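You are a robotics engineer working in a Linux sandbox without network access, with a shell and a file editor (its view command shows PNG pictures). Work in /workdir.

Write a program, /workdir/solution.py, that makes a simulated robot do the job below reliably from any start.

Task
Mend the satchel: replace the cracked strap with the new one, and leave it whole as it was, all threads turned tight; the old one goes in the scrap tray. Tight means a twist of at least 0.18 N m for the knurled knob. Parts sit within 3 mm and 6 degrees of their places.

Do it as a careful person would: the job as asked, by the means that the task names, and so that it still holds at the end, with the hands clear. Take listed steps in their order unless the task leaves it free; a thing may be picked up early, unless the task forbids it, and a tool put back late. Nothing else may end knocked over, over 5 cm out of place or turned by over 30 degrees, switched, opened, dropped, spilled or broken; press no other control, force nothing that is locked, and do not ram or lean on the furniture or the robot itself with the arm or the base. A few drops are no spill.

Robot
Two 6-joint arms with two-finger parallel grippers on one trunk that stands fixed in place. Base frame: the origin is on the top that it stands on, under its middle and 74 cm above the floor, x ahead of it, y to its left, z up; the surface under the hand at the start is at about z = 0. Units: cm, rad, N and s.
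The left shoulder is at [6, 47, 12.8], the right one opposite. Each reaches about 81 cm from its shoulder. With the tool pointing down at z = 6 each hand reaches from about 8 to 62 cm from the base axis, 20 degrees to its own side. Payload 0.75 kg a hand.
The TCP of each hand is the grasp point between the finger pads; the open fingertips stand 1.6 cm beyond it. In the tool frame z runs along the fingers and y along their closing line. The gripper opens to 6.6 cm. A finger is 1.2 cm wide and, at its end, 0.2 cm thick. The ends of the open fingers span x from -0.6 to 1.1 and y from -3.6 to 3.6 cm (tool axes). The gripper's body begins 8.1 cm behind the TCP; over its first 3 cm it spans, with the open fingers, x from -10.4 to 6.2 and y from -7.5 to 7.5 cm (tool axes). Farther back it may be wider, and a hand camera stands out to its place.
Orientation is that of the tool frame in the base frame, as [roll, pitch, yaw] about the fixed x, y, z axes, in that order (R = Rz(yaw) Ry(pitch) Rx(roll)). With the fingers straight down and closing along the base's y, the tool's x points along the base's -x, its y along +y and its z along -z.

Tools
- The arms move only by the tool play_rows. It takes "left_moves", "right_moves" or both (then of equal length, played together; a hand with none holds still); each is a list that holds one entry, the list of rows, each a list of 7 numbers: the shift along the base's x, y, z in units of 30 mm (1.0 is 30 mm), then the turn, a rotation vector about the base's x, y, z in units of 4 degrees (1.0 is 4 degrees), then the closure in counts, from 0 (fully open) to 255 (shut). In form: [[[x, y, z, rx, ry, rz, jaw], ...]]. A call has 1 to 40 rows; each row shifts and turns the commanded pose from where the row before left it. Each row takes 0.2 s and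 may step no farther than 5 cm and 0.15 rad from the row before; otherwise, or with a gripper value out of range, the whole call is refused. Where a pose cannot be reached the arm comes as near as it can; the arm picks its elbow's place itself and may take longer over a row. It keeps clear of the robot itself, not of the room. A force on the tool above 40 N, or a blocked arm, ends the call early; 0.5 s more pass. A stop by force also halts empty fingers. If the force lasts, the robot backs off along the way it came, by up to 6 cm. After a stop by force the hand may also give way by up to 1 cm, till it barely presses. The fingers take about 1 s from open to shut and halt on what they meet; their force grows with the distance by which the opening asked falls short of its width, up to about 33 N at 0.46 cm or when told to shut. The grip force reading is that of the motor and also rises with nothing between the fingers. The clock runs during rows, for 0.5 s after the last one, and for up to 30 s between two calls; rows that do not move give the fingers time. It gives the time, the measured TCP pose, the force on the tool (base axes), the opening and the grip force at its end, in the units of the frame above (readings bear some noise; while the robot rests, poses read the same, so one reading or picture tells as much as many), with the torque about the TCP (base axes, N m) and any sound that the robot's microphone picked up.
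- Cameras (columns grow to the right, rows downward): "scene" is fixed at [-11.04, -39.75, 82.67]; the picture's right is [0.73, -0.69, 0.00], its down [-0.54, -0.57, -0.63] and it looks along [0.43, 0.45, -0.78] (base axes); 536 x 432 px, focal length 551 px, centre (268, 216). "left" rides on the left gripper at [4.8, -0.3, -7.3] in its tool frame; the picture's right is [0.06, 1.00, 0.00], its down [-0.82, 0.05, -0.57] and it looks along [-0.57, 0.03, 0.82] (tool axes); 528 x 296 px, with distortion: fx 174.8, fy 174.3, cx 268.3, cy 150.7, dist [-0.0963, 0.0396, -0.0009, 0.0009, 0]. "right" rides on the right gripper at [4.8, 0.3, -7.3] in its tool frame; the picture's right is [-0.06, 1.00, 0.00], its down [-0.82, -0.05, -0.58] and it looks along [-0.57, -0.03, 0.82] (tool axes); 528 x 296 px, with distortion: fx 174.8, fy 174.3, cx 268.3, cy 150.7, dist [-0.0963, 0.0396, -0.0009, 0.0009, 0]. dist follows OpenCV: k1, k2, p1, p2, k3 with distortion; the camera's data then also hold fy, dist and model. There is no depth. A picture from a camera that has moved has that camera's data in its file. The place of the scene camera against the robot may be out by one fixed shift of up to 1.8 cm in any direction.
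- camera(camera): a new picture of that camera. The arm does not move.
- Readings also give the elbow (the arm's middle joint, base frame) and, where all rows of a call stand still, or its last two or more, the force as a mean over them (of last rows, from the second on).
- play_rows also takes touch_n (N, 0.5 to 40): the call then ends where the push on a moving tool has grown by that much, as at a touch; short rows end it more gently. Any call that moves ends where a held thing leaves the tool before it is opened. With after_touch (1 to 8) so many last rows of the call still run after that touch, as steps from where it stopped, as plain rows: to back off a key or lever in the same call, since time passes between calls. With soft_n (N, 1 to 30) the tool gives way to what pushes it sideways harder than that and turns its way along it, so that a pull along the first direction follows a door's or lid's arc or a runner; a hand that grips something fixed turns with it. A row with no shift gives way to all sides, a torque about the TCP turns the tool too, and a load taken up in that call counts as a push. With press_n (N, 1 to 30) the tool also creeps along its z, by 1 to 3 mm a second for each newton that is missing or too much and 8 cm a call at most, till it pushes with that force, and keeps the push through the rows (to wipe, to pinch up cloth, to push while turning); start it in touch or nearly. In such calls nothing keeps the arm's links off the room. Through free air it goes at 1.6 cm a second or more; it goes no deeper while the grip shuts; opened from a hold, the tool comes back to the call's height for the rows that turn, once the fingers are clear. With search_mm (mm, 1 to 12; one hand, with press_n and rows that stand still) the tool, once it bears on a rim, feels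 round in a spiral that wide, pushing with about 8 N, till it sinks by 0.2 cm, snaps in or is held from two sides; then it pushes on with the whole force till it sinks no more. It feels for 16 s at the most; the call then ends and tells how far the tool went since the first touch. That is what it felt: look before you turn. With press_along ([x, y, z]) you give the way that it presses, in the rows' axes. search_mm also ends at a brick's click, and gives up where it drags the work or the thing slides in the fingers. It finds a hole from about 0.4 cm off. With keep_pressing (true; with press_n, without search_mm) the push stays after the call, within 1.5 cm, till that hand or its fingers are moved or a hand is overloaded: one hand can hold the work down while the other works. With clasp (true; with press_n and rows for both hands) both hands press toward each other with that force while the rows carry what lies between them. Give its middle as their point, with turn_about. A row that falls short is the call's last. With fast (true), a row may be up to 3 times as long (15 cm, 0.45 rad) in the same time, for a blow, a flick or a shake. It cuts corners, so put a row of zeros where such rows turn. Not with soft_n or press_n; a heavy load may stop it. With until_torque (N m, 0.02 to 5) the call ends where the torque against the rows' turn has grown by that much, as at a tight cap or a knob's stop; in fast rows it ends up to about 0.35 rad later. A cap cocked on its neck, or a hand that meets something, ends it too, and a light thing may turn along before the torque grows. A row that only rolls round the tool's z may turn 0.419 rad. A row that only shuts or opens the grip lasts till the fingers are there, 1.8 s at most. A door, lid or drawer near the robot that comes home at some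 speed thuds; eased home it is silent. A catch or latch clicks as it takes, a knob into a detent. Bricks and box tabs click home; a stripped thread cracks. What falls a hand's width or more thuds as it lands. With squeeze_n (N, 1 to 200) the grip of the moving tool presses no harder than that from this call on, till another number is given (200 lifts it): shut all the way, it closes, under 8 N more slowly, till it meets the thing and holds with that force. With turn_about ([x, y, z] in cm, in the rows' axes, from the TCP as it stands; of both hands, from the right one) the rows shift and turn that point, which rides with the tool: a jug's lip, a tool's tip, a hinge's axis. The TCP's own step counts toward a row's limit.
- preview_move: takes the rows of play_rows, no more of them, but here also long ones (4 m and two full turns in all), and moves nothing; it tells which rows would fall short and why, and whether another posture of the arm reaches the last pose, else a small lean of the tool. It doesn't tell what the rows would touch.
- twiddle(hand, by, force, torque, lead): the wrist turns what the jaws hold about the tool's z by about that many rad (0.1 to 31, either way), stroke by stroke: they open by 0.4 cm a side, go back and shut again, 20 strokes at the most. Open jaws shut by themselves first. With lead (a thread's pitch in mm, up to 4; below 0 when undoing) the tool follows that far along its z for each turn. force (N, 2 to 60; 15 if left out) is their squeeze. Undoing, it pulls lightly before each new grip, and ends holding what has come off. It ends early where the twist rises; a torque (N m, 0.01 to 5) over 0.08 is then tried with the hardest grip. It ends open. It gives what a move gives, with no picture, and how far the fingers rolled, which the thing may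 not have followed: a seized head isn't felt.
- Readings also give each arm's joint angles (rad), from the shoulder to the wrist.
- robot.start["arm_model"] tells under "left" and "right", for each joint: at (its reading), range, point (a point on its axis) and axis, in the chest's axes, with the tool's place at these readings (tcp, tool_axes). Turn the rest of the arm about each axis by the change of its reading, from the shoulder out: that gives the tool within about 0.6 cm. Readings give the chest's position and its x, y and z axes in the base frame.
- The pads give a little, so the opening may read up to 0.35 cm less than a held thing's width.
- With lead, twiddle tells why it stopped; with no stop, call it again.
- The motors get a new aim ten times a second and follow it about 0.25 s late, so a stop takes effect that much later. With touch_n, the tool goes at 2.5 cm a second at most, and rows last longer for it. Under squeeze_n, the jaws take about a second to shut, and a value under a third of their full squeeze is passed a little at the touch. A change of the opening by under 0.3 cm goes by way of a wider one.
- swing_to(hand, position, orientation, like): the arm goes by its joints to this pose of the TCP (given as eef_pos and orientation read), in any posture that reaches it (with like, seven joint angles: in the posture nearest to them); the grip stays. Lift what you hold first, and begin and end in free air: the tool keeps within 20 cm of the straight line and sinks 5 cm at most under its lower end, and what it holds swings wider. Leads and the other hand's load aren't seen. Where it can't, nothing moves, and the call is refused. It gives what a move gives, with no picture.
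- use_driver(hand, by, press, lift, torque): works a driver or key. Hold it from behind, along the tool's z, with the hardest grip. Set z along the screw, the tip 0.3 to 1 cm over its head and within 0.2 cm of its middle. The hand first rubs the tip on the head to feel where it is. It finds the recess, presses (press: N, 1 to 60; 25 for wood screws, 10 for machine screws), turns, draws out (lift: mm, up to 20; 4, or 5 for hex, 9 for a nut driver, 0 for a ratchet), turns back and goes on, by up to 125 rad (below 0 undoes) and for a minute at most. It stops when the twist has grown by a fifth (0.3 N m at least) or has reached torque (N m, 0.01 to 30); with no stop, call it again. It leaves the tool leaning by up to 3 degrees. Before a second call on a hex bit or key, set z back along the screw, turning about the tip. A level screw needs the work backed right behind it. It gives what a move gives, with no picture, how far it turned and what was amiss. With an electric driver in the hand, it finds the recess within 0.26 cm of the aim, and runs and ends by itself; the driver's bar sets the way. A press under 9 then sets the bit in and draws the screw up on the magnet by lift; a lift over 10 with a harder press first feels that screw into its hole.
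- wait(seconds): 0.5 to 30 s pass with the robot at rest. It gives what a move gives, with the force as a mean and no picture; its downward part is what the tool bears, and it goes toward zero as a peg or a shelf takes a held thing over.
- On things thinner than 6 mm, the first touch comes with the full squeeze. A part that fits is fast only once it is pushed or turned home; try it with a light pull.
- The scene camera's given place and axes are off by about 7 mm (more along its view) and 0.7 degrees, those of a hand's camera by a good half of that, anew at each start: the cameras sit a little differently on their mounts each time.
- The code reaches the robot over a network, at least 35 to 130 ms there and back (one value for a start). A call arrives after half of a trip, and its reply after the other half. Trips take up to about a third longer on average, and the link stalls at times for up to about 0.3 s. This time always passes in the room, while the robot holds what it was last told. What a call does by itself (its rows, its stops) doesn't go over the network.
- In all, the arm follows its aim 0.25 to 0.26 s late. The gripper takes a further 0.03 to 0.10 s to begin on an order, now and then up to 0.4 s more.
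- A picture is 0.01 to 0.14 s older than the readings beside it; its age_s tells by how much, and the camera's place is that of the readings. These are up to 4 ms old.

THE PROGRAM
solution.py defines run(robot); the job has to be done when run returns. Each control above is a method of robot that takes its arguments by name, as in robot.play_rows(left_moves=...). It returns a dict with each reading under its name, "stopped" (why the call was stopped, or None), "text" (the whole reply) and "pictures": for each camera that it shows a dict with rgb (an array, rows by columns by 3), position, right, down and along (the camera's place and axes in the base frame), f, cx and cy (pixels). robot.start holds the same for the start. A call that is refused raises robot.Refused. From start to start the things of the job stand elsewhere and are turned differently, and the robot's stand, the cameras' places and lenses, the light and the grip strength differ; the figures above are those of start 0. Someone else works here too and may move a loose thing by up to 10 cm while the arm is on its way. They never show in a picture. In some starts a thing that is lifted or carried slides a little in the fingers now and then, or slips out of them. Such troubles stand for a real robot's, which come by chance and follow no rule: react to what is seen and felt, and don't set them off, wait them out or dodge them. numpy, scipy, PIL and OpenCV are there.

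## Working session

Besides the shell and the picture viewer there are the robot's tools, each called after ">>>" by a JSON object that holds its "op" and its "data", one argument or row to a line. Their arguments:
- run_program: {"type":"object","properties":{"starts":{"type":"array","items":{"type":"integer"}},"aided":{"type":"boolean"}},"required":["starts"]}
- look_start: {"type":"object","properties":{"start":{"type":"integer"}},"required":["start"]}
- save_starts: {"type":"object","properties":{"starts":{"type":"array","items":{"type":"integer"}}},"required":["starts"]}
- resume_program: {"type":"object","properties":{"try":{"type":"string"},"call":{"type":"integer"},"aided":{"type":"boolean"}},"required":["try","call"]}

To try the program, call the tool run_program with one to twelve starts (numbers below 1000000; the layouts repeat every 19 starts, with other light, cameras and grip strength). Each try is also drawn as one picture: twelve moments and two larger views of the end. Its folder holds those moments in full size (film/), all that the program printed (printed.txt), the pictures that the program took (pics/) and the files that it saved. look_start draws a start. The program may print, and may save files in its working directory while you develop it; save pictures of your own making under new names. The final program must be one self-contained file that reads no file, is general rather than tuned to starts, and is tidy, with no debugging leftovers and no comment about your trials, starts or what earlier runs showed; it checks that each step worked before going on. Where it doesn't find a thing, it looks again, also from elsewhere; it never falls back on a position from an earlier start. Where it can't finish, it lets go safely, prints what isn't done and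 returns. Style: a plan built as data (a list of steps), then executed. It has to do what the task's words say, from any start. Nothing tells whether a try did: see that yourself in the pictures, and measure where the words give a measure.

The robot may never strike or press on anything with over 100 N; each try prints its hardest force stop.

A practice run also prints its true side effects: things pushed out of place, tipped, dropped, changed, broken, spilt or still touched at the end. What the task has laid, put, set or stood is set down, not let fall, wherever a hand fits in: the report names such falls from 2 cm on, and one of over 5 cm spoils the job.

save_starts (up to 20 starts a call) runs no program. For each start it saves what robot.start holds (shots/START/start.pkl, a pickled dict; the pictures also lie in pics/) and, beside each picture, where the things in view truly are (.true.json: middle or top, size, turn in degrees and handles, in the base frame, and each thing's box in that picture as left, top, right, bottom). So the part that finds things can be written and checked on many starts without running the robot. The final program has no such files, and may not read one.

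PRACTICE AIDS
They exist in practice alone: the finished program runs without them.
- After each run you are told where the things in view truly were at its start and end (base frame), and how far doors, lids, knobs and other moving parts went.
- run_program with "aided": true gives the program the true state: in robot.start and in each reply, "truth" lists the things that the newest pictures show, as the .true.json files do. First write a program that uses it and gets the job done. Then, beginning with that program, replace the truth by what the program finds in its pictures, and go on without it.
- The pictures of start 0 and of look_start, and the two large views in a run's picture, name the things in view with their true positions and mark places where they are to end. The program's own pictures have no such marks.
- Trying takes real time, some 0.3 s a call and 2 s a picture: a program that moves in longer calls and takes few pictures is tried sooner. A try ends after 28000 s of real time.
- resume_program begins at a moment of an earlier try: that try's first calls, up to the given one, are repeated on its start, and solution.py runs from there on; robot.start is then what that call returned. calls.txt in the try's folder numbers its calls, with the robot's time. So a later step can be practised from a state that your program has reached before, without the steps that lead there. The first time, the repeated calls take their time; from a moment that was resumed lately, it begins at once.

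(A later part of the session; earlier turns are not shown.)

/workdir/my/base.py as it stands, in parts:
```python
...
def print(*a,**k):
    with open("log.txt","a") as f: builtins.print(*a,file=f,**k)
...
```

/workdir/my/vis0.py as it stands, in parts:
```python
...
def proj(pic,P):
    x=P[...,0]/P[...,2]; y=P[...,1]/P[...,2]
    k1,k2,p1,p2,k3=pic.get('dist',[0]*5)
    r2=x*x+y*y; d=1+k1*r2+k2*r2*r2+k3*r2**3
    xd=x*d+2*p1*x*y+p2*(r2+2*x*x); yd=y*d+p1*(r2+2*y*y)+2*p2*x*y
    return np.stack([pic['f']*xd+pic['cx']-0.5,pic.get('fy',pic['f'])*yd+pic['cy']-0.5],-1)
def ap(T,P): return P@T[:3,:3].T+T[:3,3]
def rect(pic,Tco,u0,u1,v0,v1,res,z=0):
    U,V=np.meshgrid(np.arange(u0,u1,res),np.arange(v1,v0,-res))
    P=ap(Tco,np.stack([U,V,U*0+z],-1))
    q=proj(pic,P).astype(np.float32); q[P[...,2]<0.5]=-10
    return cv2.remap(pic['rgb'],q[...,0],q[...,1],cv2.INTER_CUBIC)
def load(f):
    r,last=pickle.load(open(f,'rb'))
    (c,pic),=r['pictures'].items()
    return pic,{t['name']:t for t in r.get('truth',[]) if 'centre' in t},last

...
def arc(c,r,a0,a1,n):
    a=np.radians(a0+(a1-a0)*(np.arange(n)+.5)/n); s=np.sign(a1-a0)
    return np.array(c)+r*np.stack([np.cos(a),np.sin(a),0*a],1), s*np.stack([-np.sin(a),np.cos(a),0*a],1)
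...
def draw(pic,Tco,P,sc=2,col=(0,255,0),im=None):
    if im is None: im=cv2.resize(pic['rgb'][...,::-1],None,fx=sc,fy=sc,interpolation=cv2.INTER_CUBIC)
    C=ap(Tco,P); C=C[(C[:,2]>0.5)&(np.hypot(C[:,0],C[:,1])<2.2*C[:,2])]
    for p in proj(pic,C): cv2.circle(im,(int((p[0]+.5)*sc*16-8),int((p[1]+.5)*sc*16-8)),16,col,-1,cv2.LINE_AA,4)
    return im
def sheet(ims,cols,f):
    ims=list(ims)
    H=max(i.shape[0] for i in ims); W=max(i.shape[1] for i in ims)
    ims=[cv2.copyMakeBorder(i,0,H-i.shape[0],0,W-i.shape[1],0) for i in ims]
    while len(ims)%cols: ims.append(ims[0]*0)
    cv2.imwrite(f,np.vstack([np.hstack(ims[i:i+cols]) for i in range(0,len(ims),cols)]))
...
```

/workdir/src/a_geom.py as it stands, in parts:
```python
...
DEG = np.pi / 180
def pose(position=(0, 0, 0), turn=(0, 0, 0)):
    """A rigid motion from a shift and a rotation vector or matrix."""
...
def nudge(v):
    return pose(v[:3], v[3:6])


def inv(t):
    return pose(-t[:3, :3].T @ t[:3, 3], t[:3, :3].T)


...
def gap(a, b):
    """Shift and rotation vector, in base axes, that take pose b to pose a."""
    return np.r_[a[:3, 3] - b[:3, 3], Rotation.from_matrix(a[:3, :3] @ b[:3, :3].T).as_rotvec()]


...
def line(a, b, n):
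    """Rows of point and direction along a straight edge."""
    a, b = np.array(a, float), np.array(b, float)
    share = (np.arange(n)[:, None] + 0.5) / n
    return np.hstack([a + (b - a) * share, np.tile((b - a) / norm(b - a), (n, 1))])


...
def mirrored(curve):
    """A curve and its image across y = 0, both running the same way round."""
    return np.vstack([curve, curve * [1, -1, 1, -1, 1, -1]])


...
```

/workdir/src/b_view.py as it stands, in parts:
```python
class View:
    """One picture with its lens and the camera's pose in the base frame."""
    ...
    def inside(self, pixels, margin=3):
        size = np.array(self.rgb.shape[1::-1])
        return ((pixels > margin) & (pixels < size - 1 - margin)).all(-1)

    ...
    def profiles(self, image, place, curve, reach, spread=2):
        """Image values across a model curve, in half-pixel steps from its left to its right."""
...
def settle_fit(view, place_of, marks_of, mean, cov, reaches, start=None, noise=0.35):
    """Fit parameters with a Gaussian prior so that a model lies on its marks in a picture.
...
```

View /workdir/my/a.png

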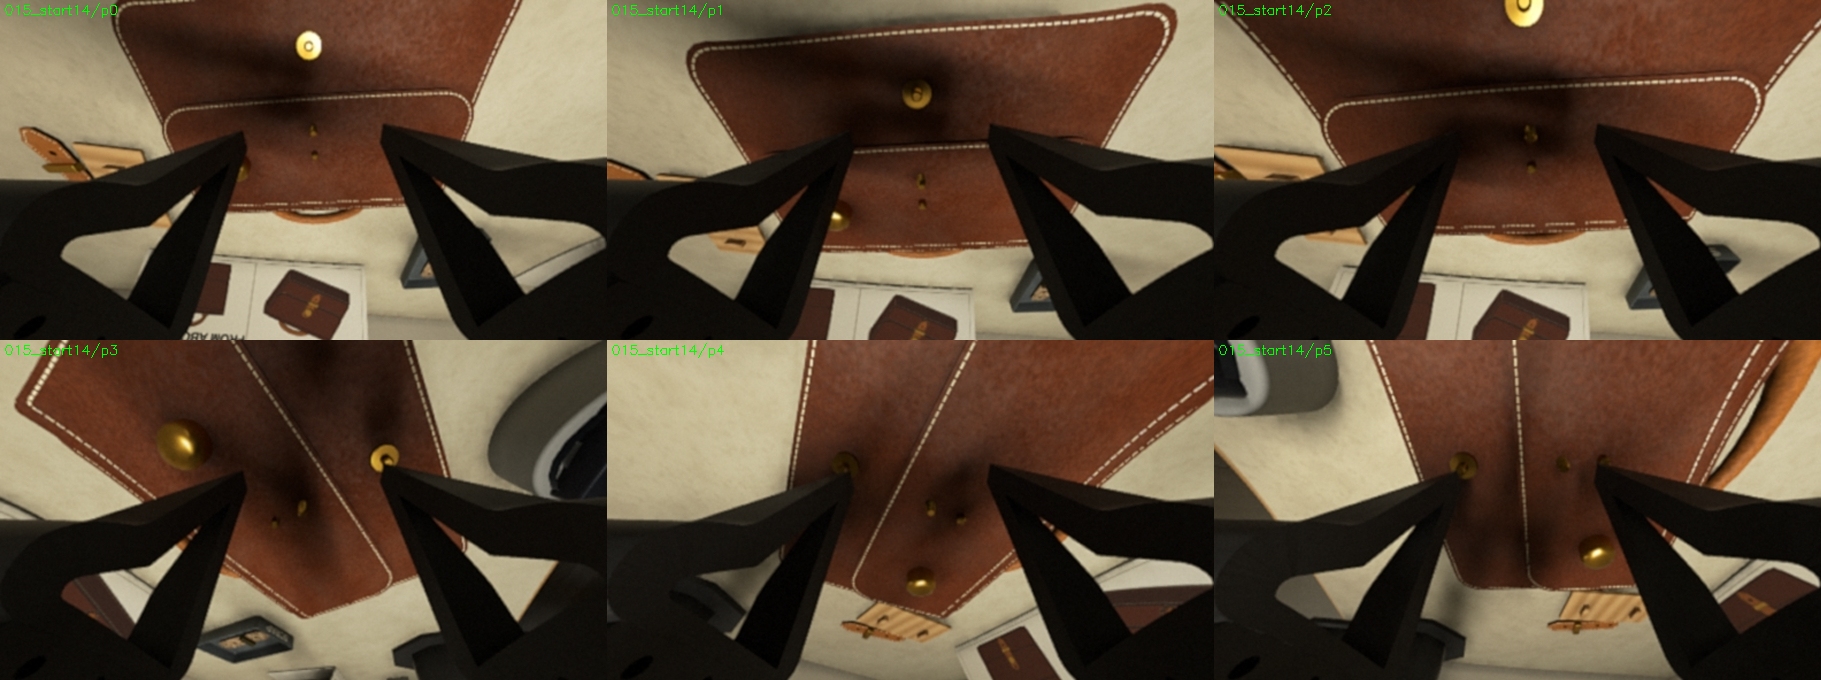

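View /workdir/my/b.png

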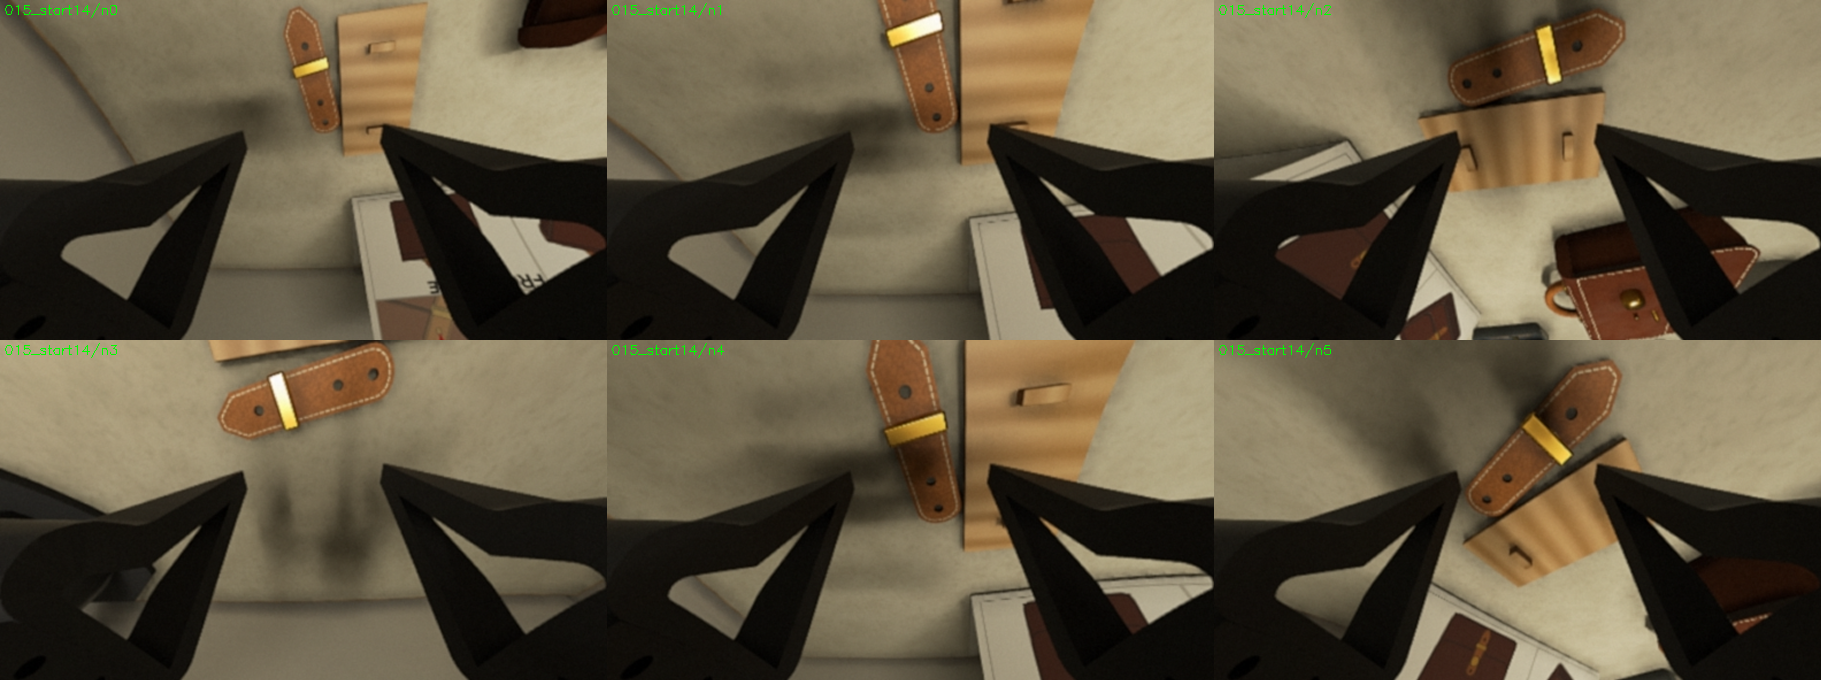

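```bash
cd /workdir; cat > my/k2.py <<'E'
import sys; sys.path.insert(0,'/workdir/my')
from vis0 import *
ims=[]
def gain(im): return np.clip((im/255.)**0.6*290,0,255).astype(np.uint8)
for n,c in [('p1',(-5.65,0,0)),('p3',(-5.65,0,0)),('p4',(-5.65,0,0)),('p5',(-5.65,0,0)),('p2',(1.2,0,.3)),('p3',(1.2,0,.3)),('p4',(1.2,0,.3)),('down',(1.2,0,.3)),('left_knob',(1.2,0,.3)),('l3',(-5.65,0,0.4)),('l2',(-5.65,0,0.4)),('l3',(1.2,0,0.4))]:
    d=pickle.load(open(f'runs/015_start14/{n}.pkl','rb'))
    pic=d['pic']; T=np.linalg.inv(d['cam'])@d['sat']
    c=proj(pic,ap(T,np.array([c])))[0]
    sc=8 if n not in('down','left_knob') else 5
    P=np.vstack([arc((0,0,z),.3,0,360,10)[0] for z in (0,1.0)]+[arc((u,0,z),.25,0,360,10)[0] for z in (0,0.5) for u in (-5.65,2.5)])
    im=gain(cv2.resize(pic['rgb'][...,::-1],None,fx=sc,fy=sc,interpolation=cv2.INTER_CUBIC))
    im=draw(pic,T,P,sc=sc,im=im)
    x,y=(c*sc).astype(int); im=cv2.copyMakeBorder(im,300,300,300,300,0)
    ims.append(im[y+300-210:y+300+210,x+300-210:x+300+210])
sheet(ims,4,'my/a.png')
E
python my/k2.py
```

```text
(no output)
```

View /workdir/my/a.png

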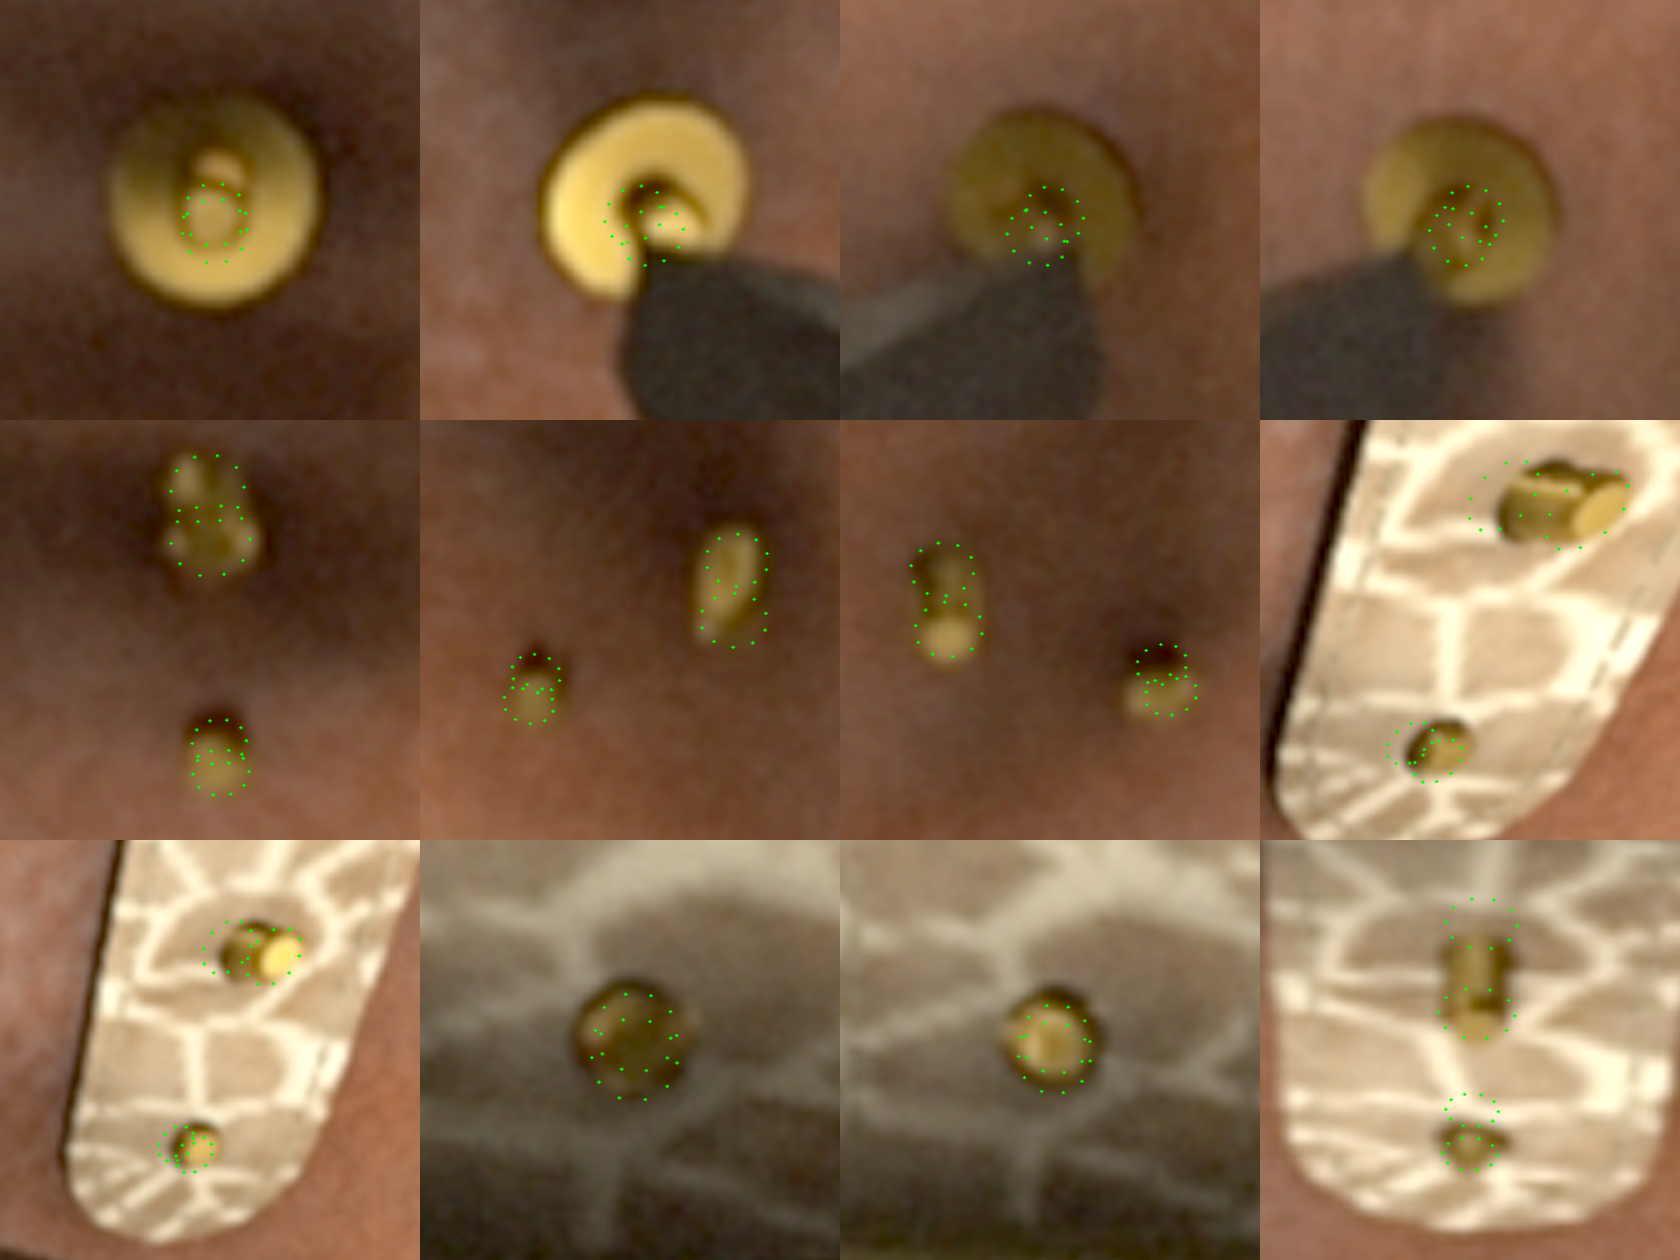

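```bash
cd /workdir; cat > my/k3.py <<'E'
import sys; sys.path.insert(0,'/workdir/my')
from vis0 import *
ims=[]
def gain(im): return np.clip((im/255.)**0.6*290,0,255).astype(np.uint8)
def grid(im,u0,v1,res):
    for u in np.arange(-10,6): 
        x=int((u-u0)/res); cv2.line(im,(x,0),(x,14),(0,255,0),1); cv2.putText(im,str(u),(x+2,24),0,0.45,(0,255,0))
        for v in range(-2,3): cv2.circle(im,(x,int((v1-v)/res)),1,(0,255,0),-1)
    return im
for f,z in [('015_start14/l1',.4),('015_start14/l2',.4),('015_start14/l2',1.2)]:
    d=pickle.load(open(f'runs/{f}.pkl','rb'))
    pic=d['pic']; T=np.linalg.inv(d['cam'])@d['sat']
    ims.append(grid(gain(rect(pic,T,-10,5,-2.2,2.2,0.01,z)[...,::-1]).copy(),-10,2.2,0.01))
sheet(ims,1,'my/a.png')
E
python my/k3.py
```

```text
(no output)
```

View /workdir/my/a.png

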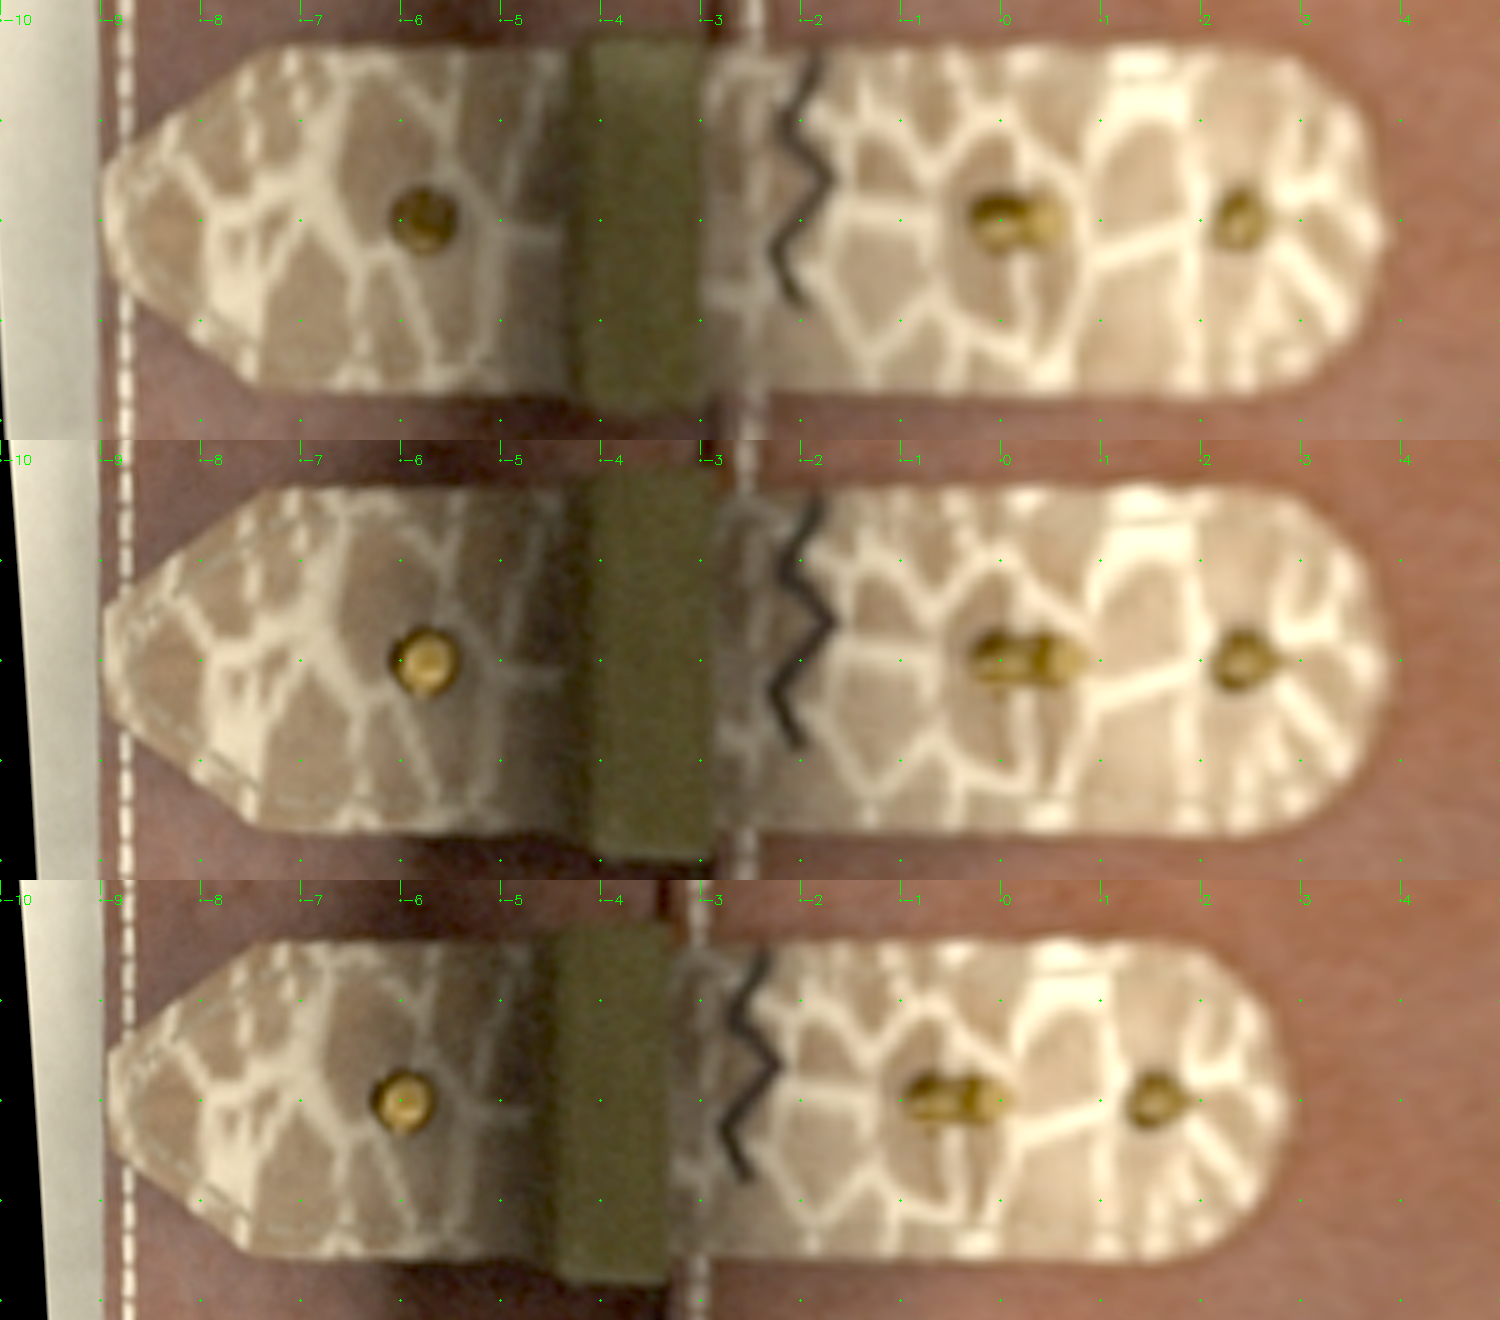

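```bash
cd /workdir; cat > my/lib.py <<'E'
import sys; sys.path.insert(0,'/workdir/my')
exec(open('/workdir/src/a_geom.py').read()); exec(open('/workdir/src/b_view.py').read()); exec(open('/workdir/src/c_arm.py').read())
import pickle, json, glob
import vis0
from vis0 import rect, draw, sheet
np.set_printoptions(suppress=True, precision=2, linewidth=170)
def e6(v): return np.r_[v[:3], v[3:] / DEG]
def gain(im): return np.clip((im/255.)**0.6*290,0,255).astype(np.uint8)
def grid(im,u0,v1,res):
    im=np.ascontiguousarray(im)
    for u in np.arange(-10,6): 
        x=int((u-u0)/res); cv2.line(im,(x,0),(x,14),(0,255,0),1); cv2.putText(im,str(u),(x+2,24),0,0.45,(0,255,0))
        for v in range(-2,3): cv2.circle(im,(x,int((v1-v)/res)),1,(0,255,0),-1)
    return im
E
cat > my/k4.py <<'E'
exec(open('/workdir/my/lib.py').read())
OUT=mirrored(np.vstack([line((-9,0.45,.4),(-7.35,1.7,.4),5),line((-7.2,1.7,.4),(-4.7,1.7,.4),5),line((-3,1.7,.4),(2.4,1.7,.4),10),line((2.75,1.63,.4),(3.45,1.1,.4),3),line((3.5,1.0,.4),(3.83,0,.4),3)]))
def edges(view,img,place,curve,reach):
    px,across,rows=view.profiles(img,place,curve,reach+2,1)
    fall=rows[:,4:]-rows[:,:-4]
    fall=fall[:,2:-2]
    best=fall.argmax(1)
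    off=(best-2*reach)/2
    found=px+off[:,None]*across
    return np.hstack([curve[:,:3],found,across])[(fall.max(1)>0.06)&view.inside(found)]
ims=[]
for n in ['n2','n4','n5','n6']:
    d=pickle.load(open(f'runs/015_start14/{n}.pkl','rb')); v=View(d['pic']); rgb=v.rgb
    img=(rgb[...,0]-rgb[...,2])/(rgb[...,0]+rgb[...,2]+20)
    best=None
    for dx in (-2,-1,0,1,2):
      for dy in (0,1,2,3,4):
        base=inv(d['cam'])@pose((36.5+dx,-32.4+dy,0),(-76+90)*DEG*Z)@pose((2.58,0,0))
        for sg in (1,-1):
            f=settle_fit(v,lambda x:base@nudge(x),lambda p,r:edges(v,img*sg,p,OUT,r),np.zeros(6),np.diag(np.r_[1,1,.4,[1.5*DEG]*2,8*DEG]**2),(10,6,4,3))
            if best is None or len(f[2])>len(best[0][2]): best=(f,base,sg)
    f,base,sg=best; T=base@nudge(f[0]); print(n,len(f[2]),len(OUT),sg,e6(gap(d['cam']@T,np.eye(4))))
    ims.append(grid(gain(rect(d['pic'],T,-10,5,-2.0,2.0,0.01,.4)[...,::-1]),-10,2.0,0.01))
sheet(ims,1,'my/a.png')
E
python my/k4.py
```

```text
n2 48 52 1 [ 38.41 -31.71   0.23   0.84  -1.16  13.38]
n4 40 52 1 [ 38.47 -31.67   0.1   -0.12  -0.54  13.45]
n5 46 52 1 [ 38.48 -31.78   0.18   2.24   0.12  13.23]
n6 47 52 1 [ 38.49 -31.65   0.15  -3.37  -0.85  13.68]
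```

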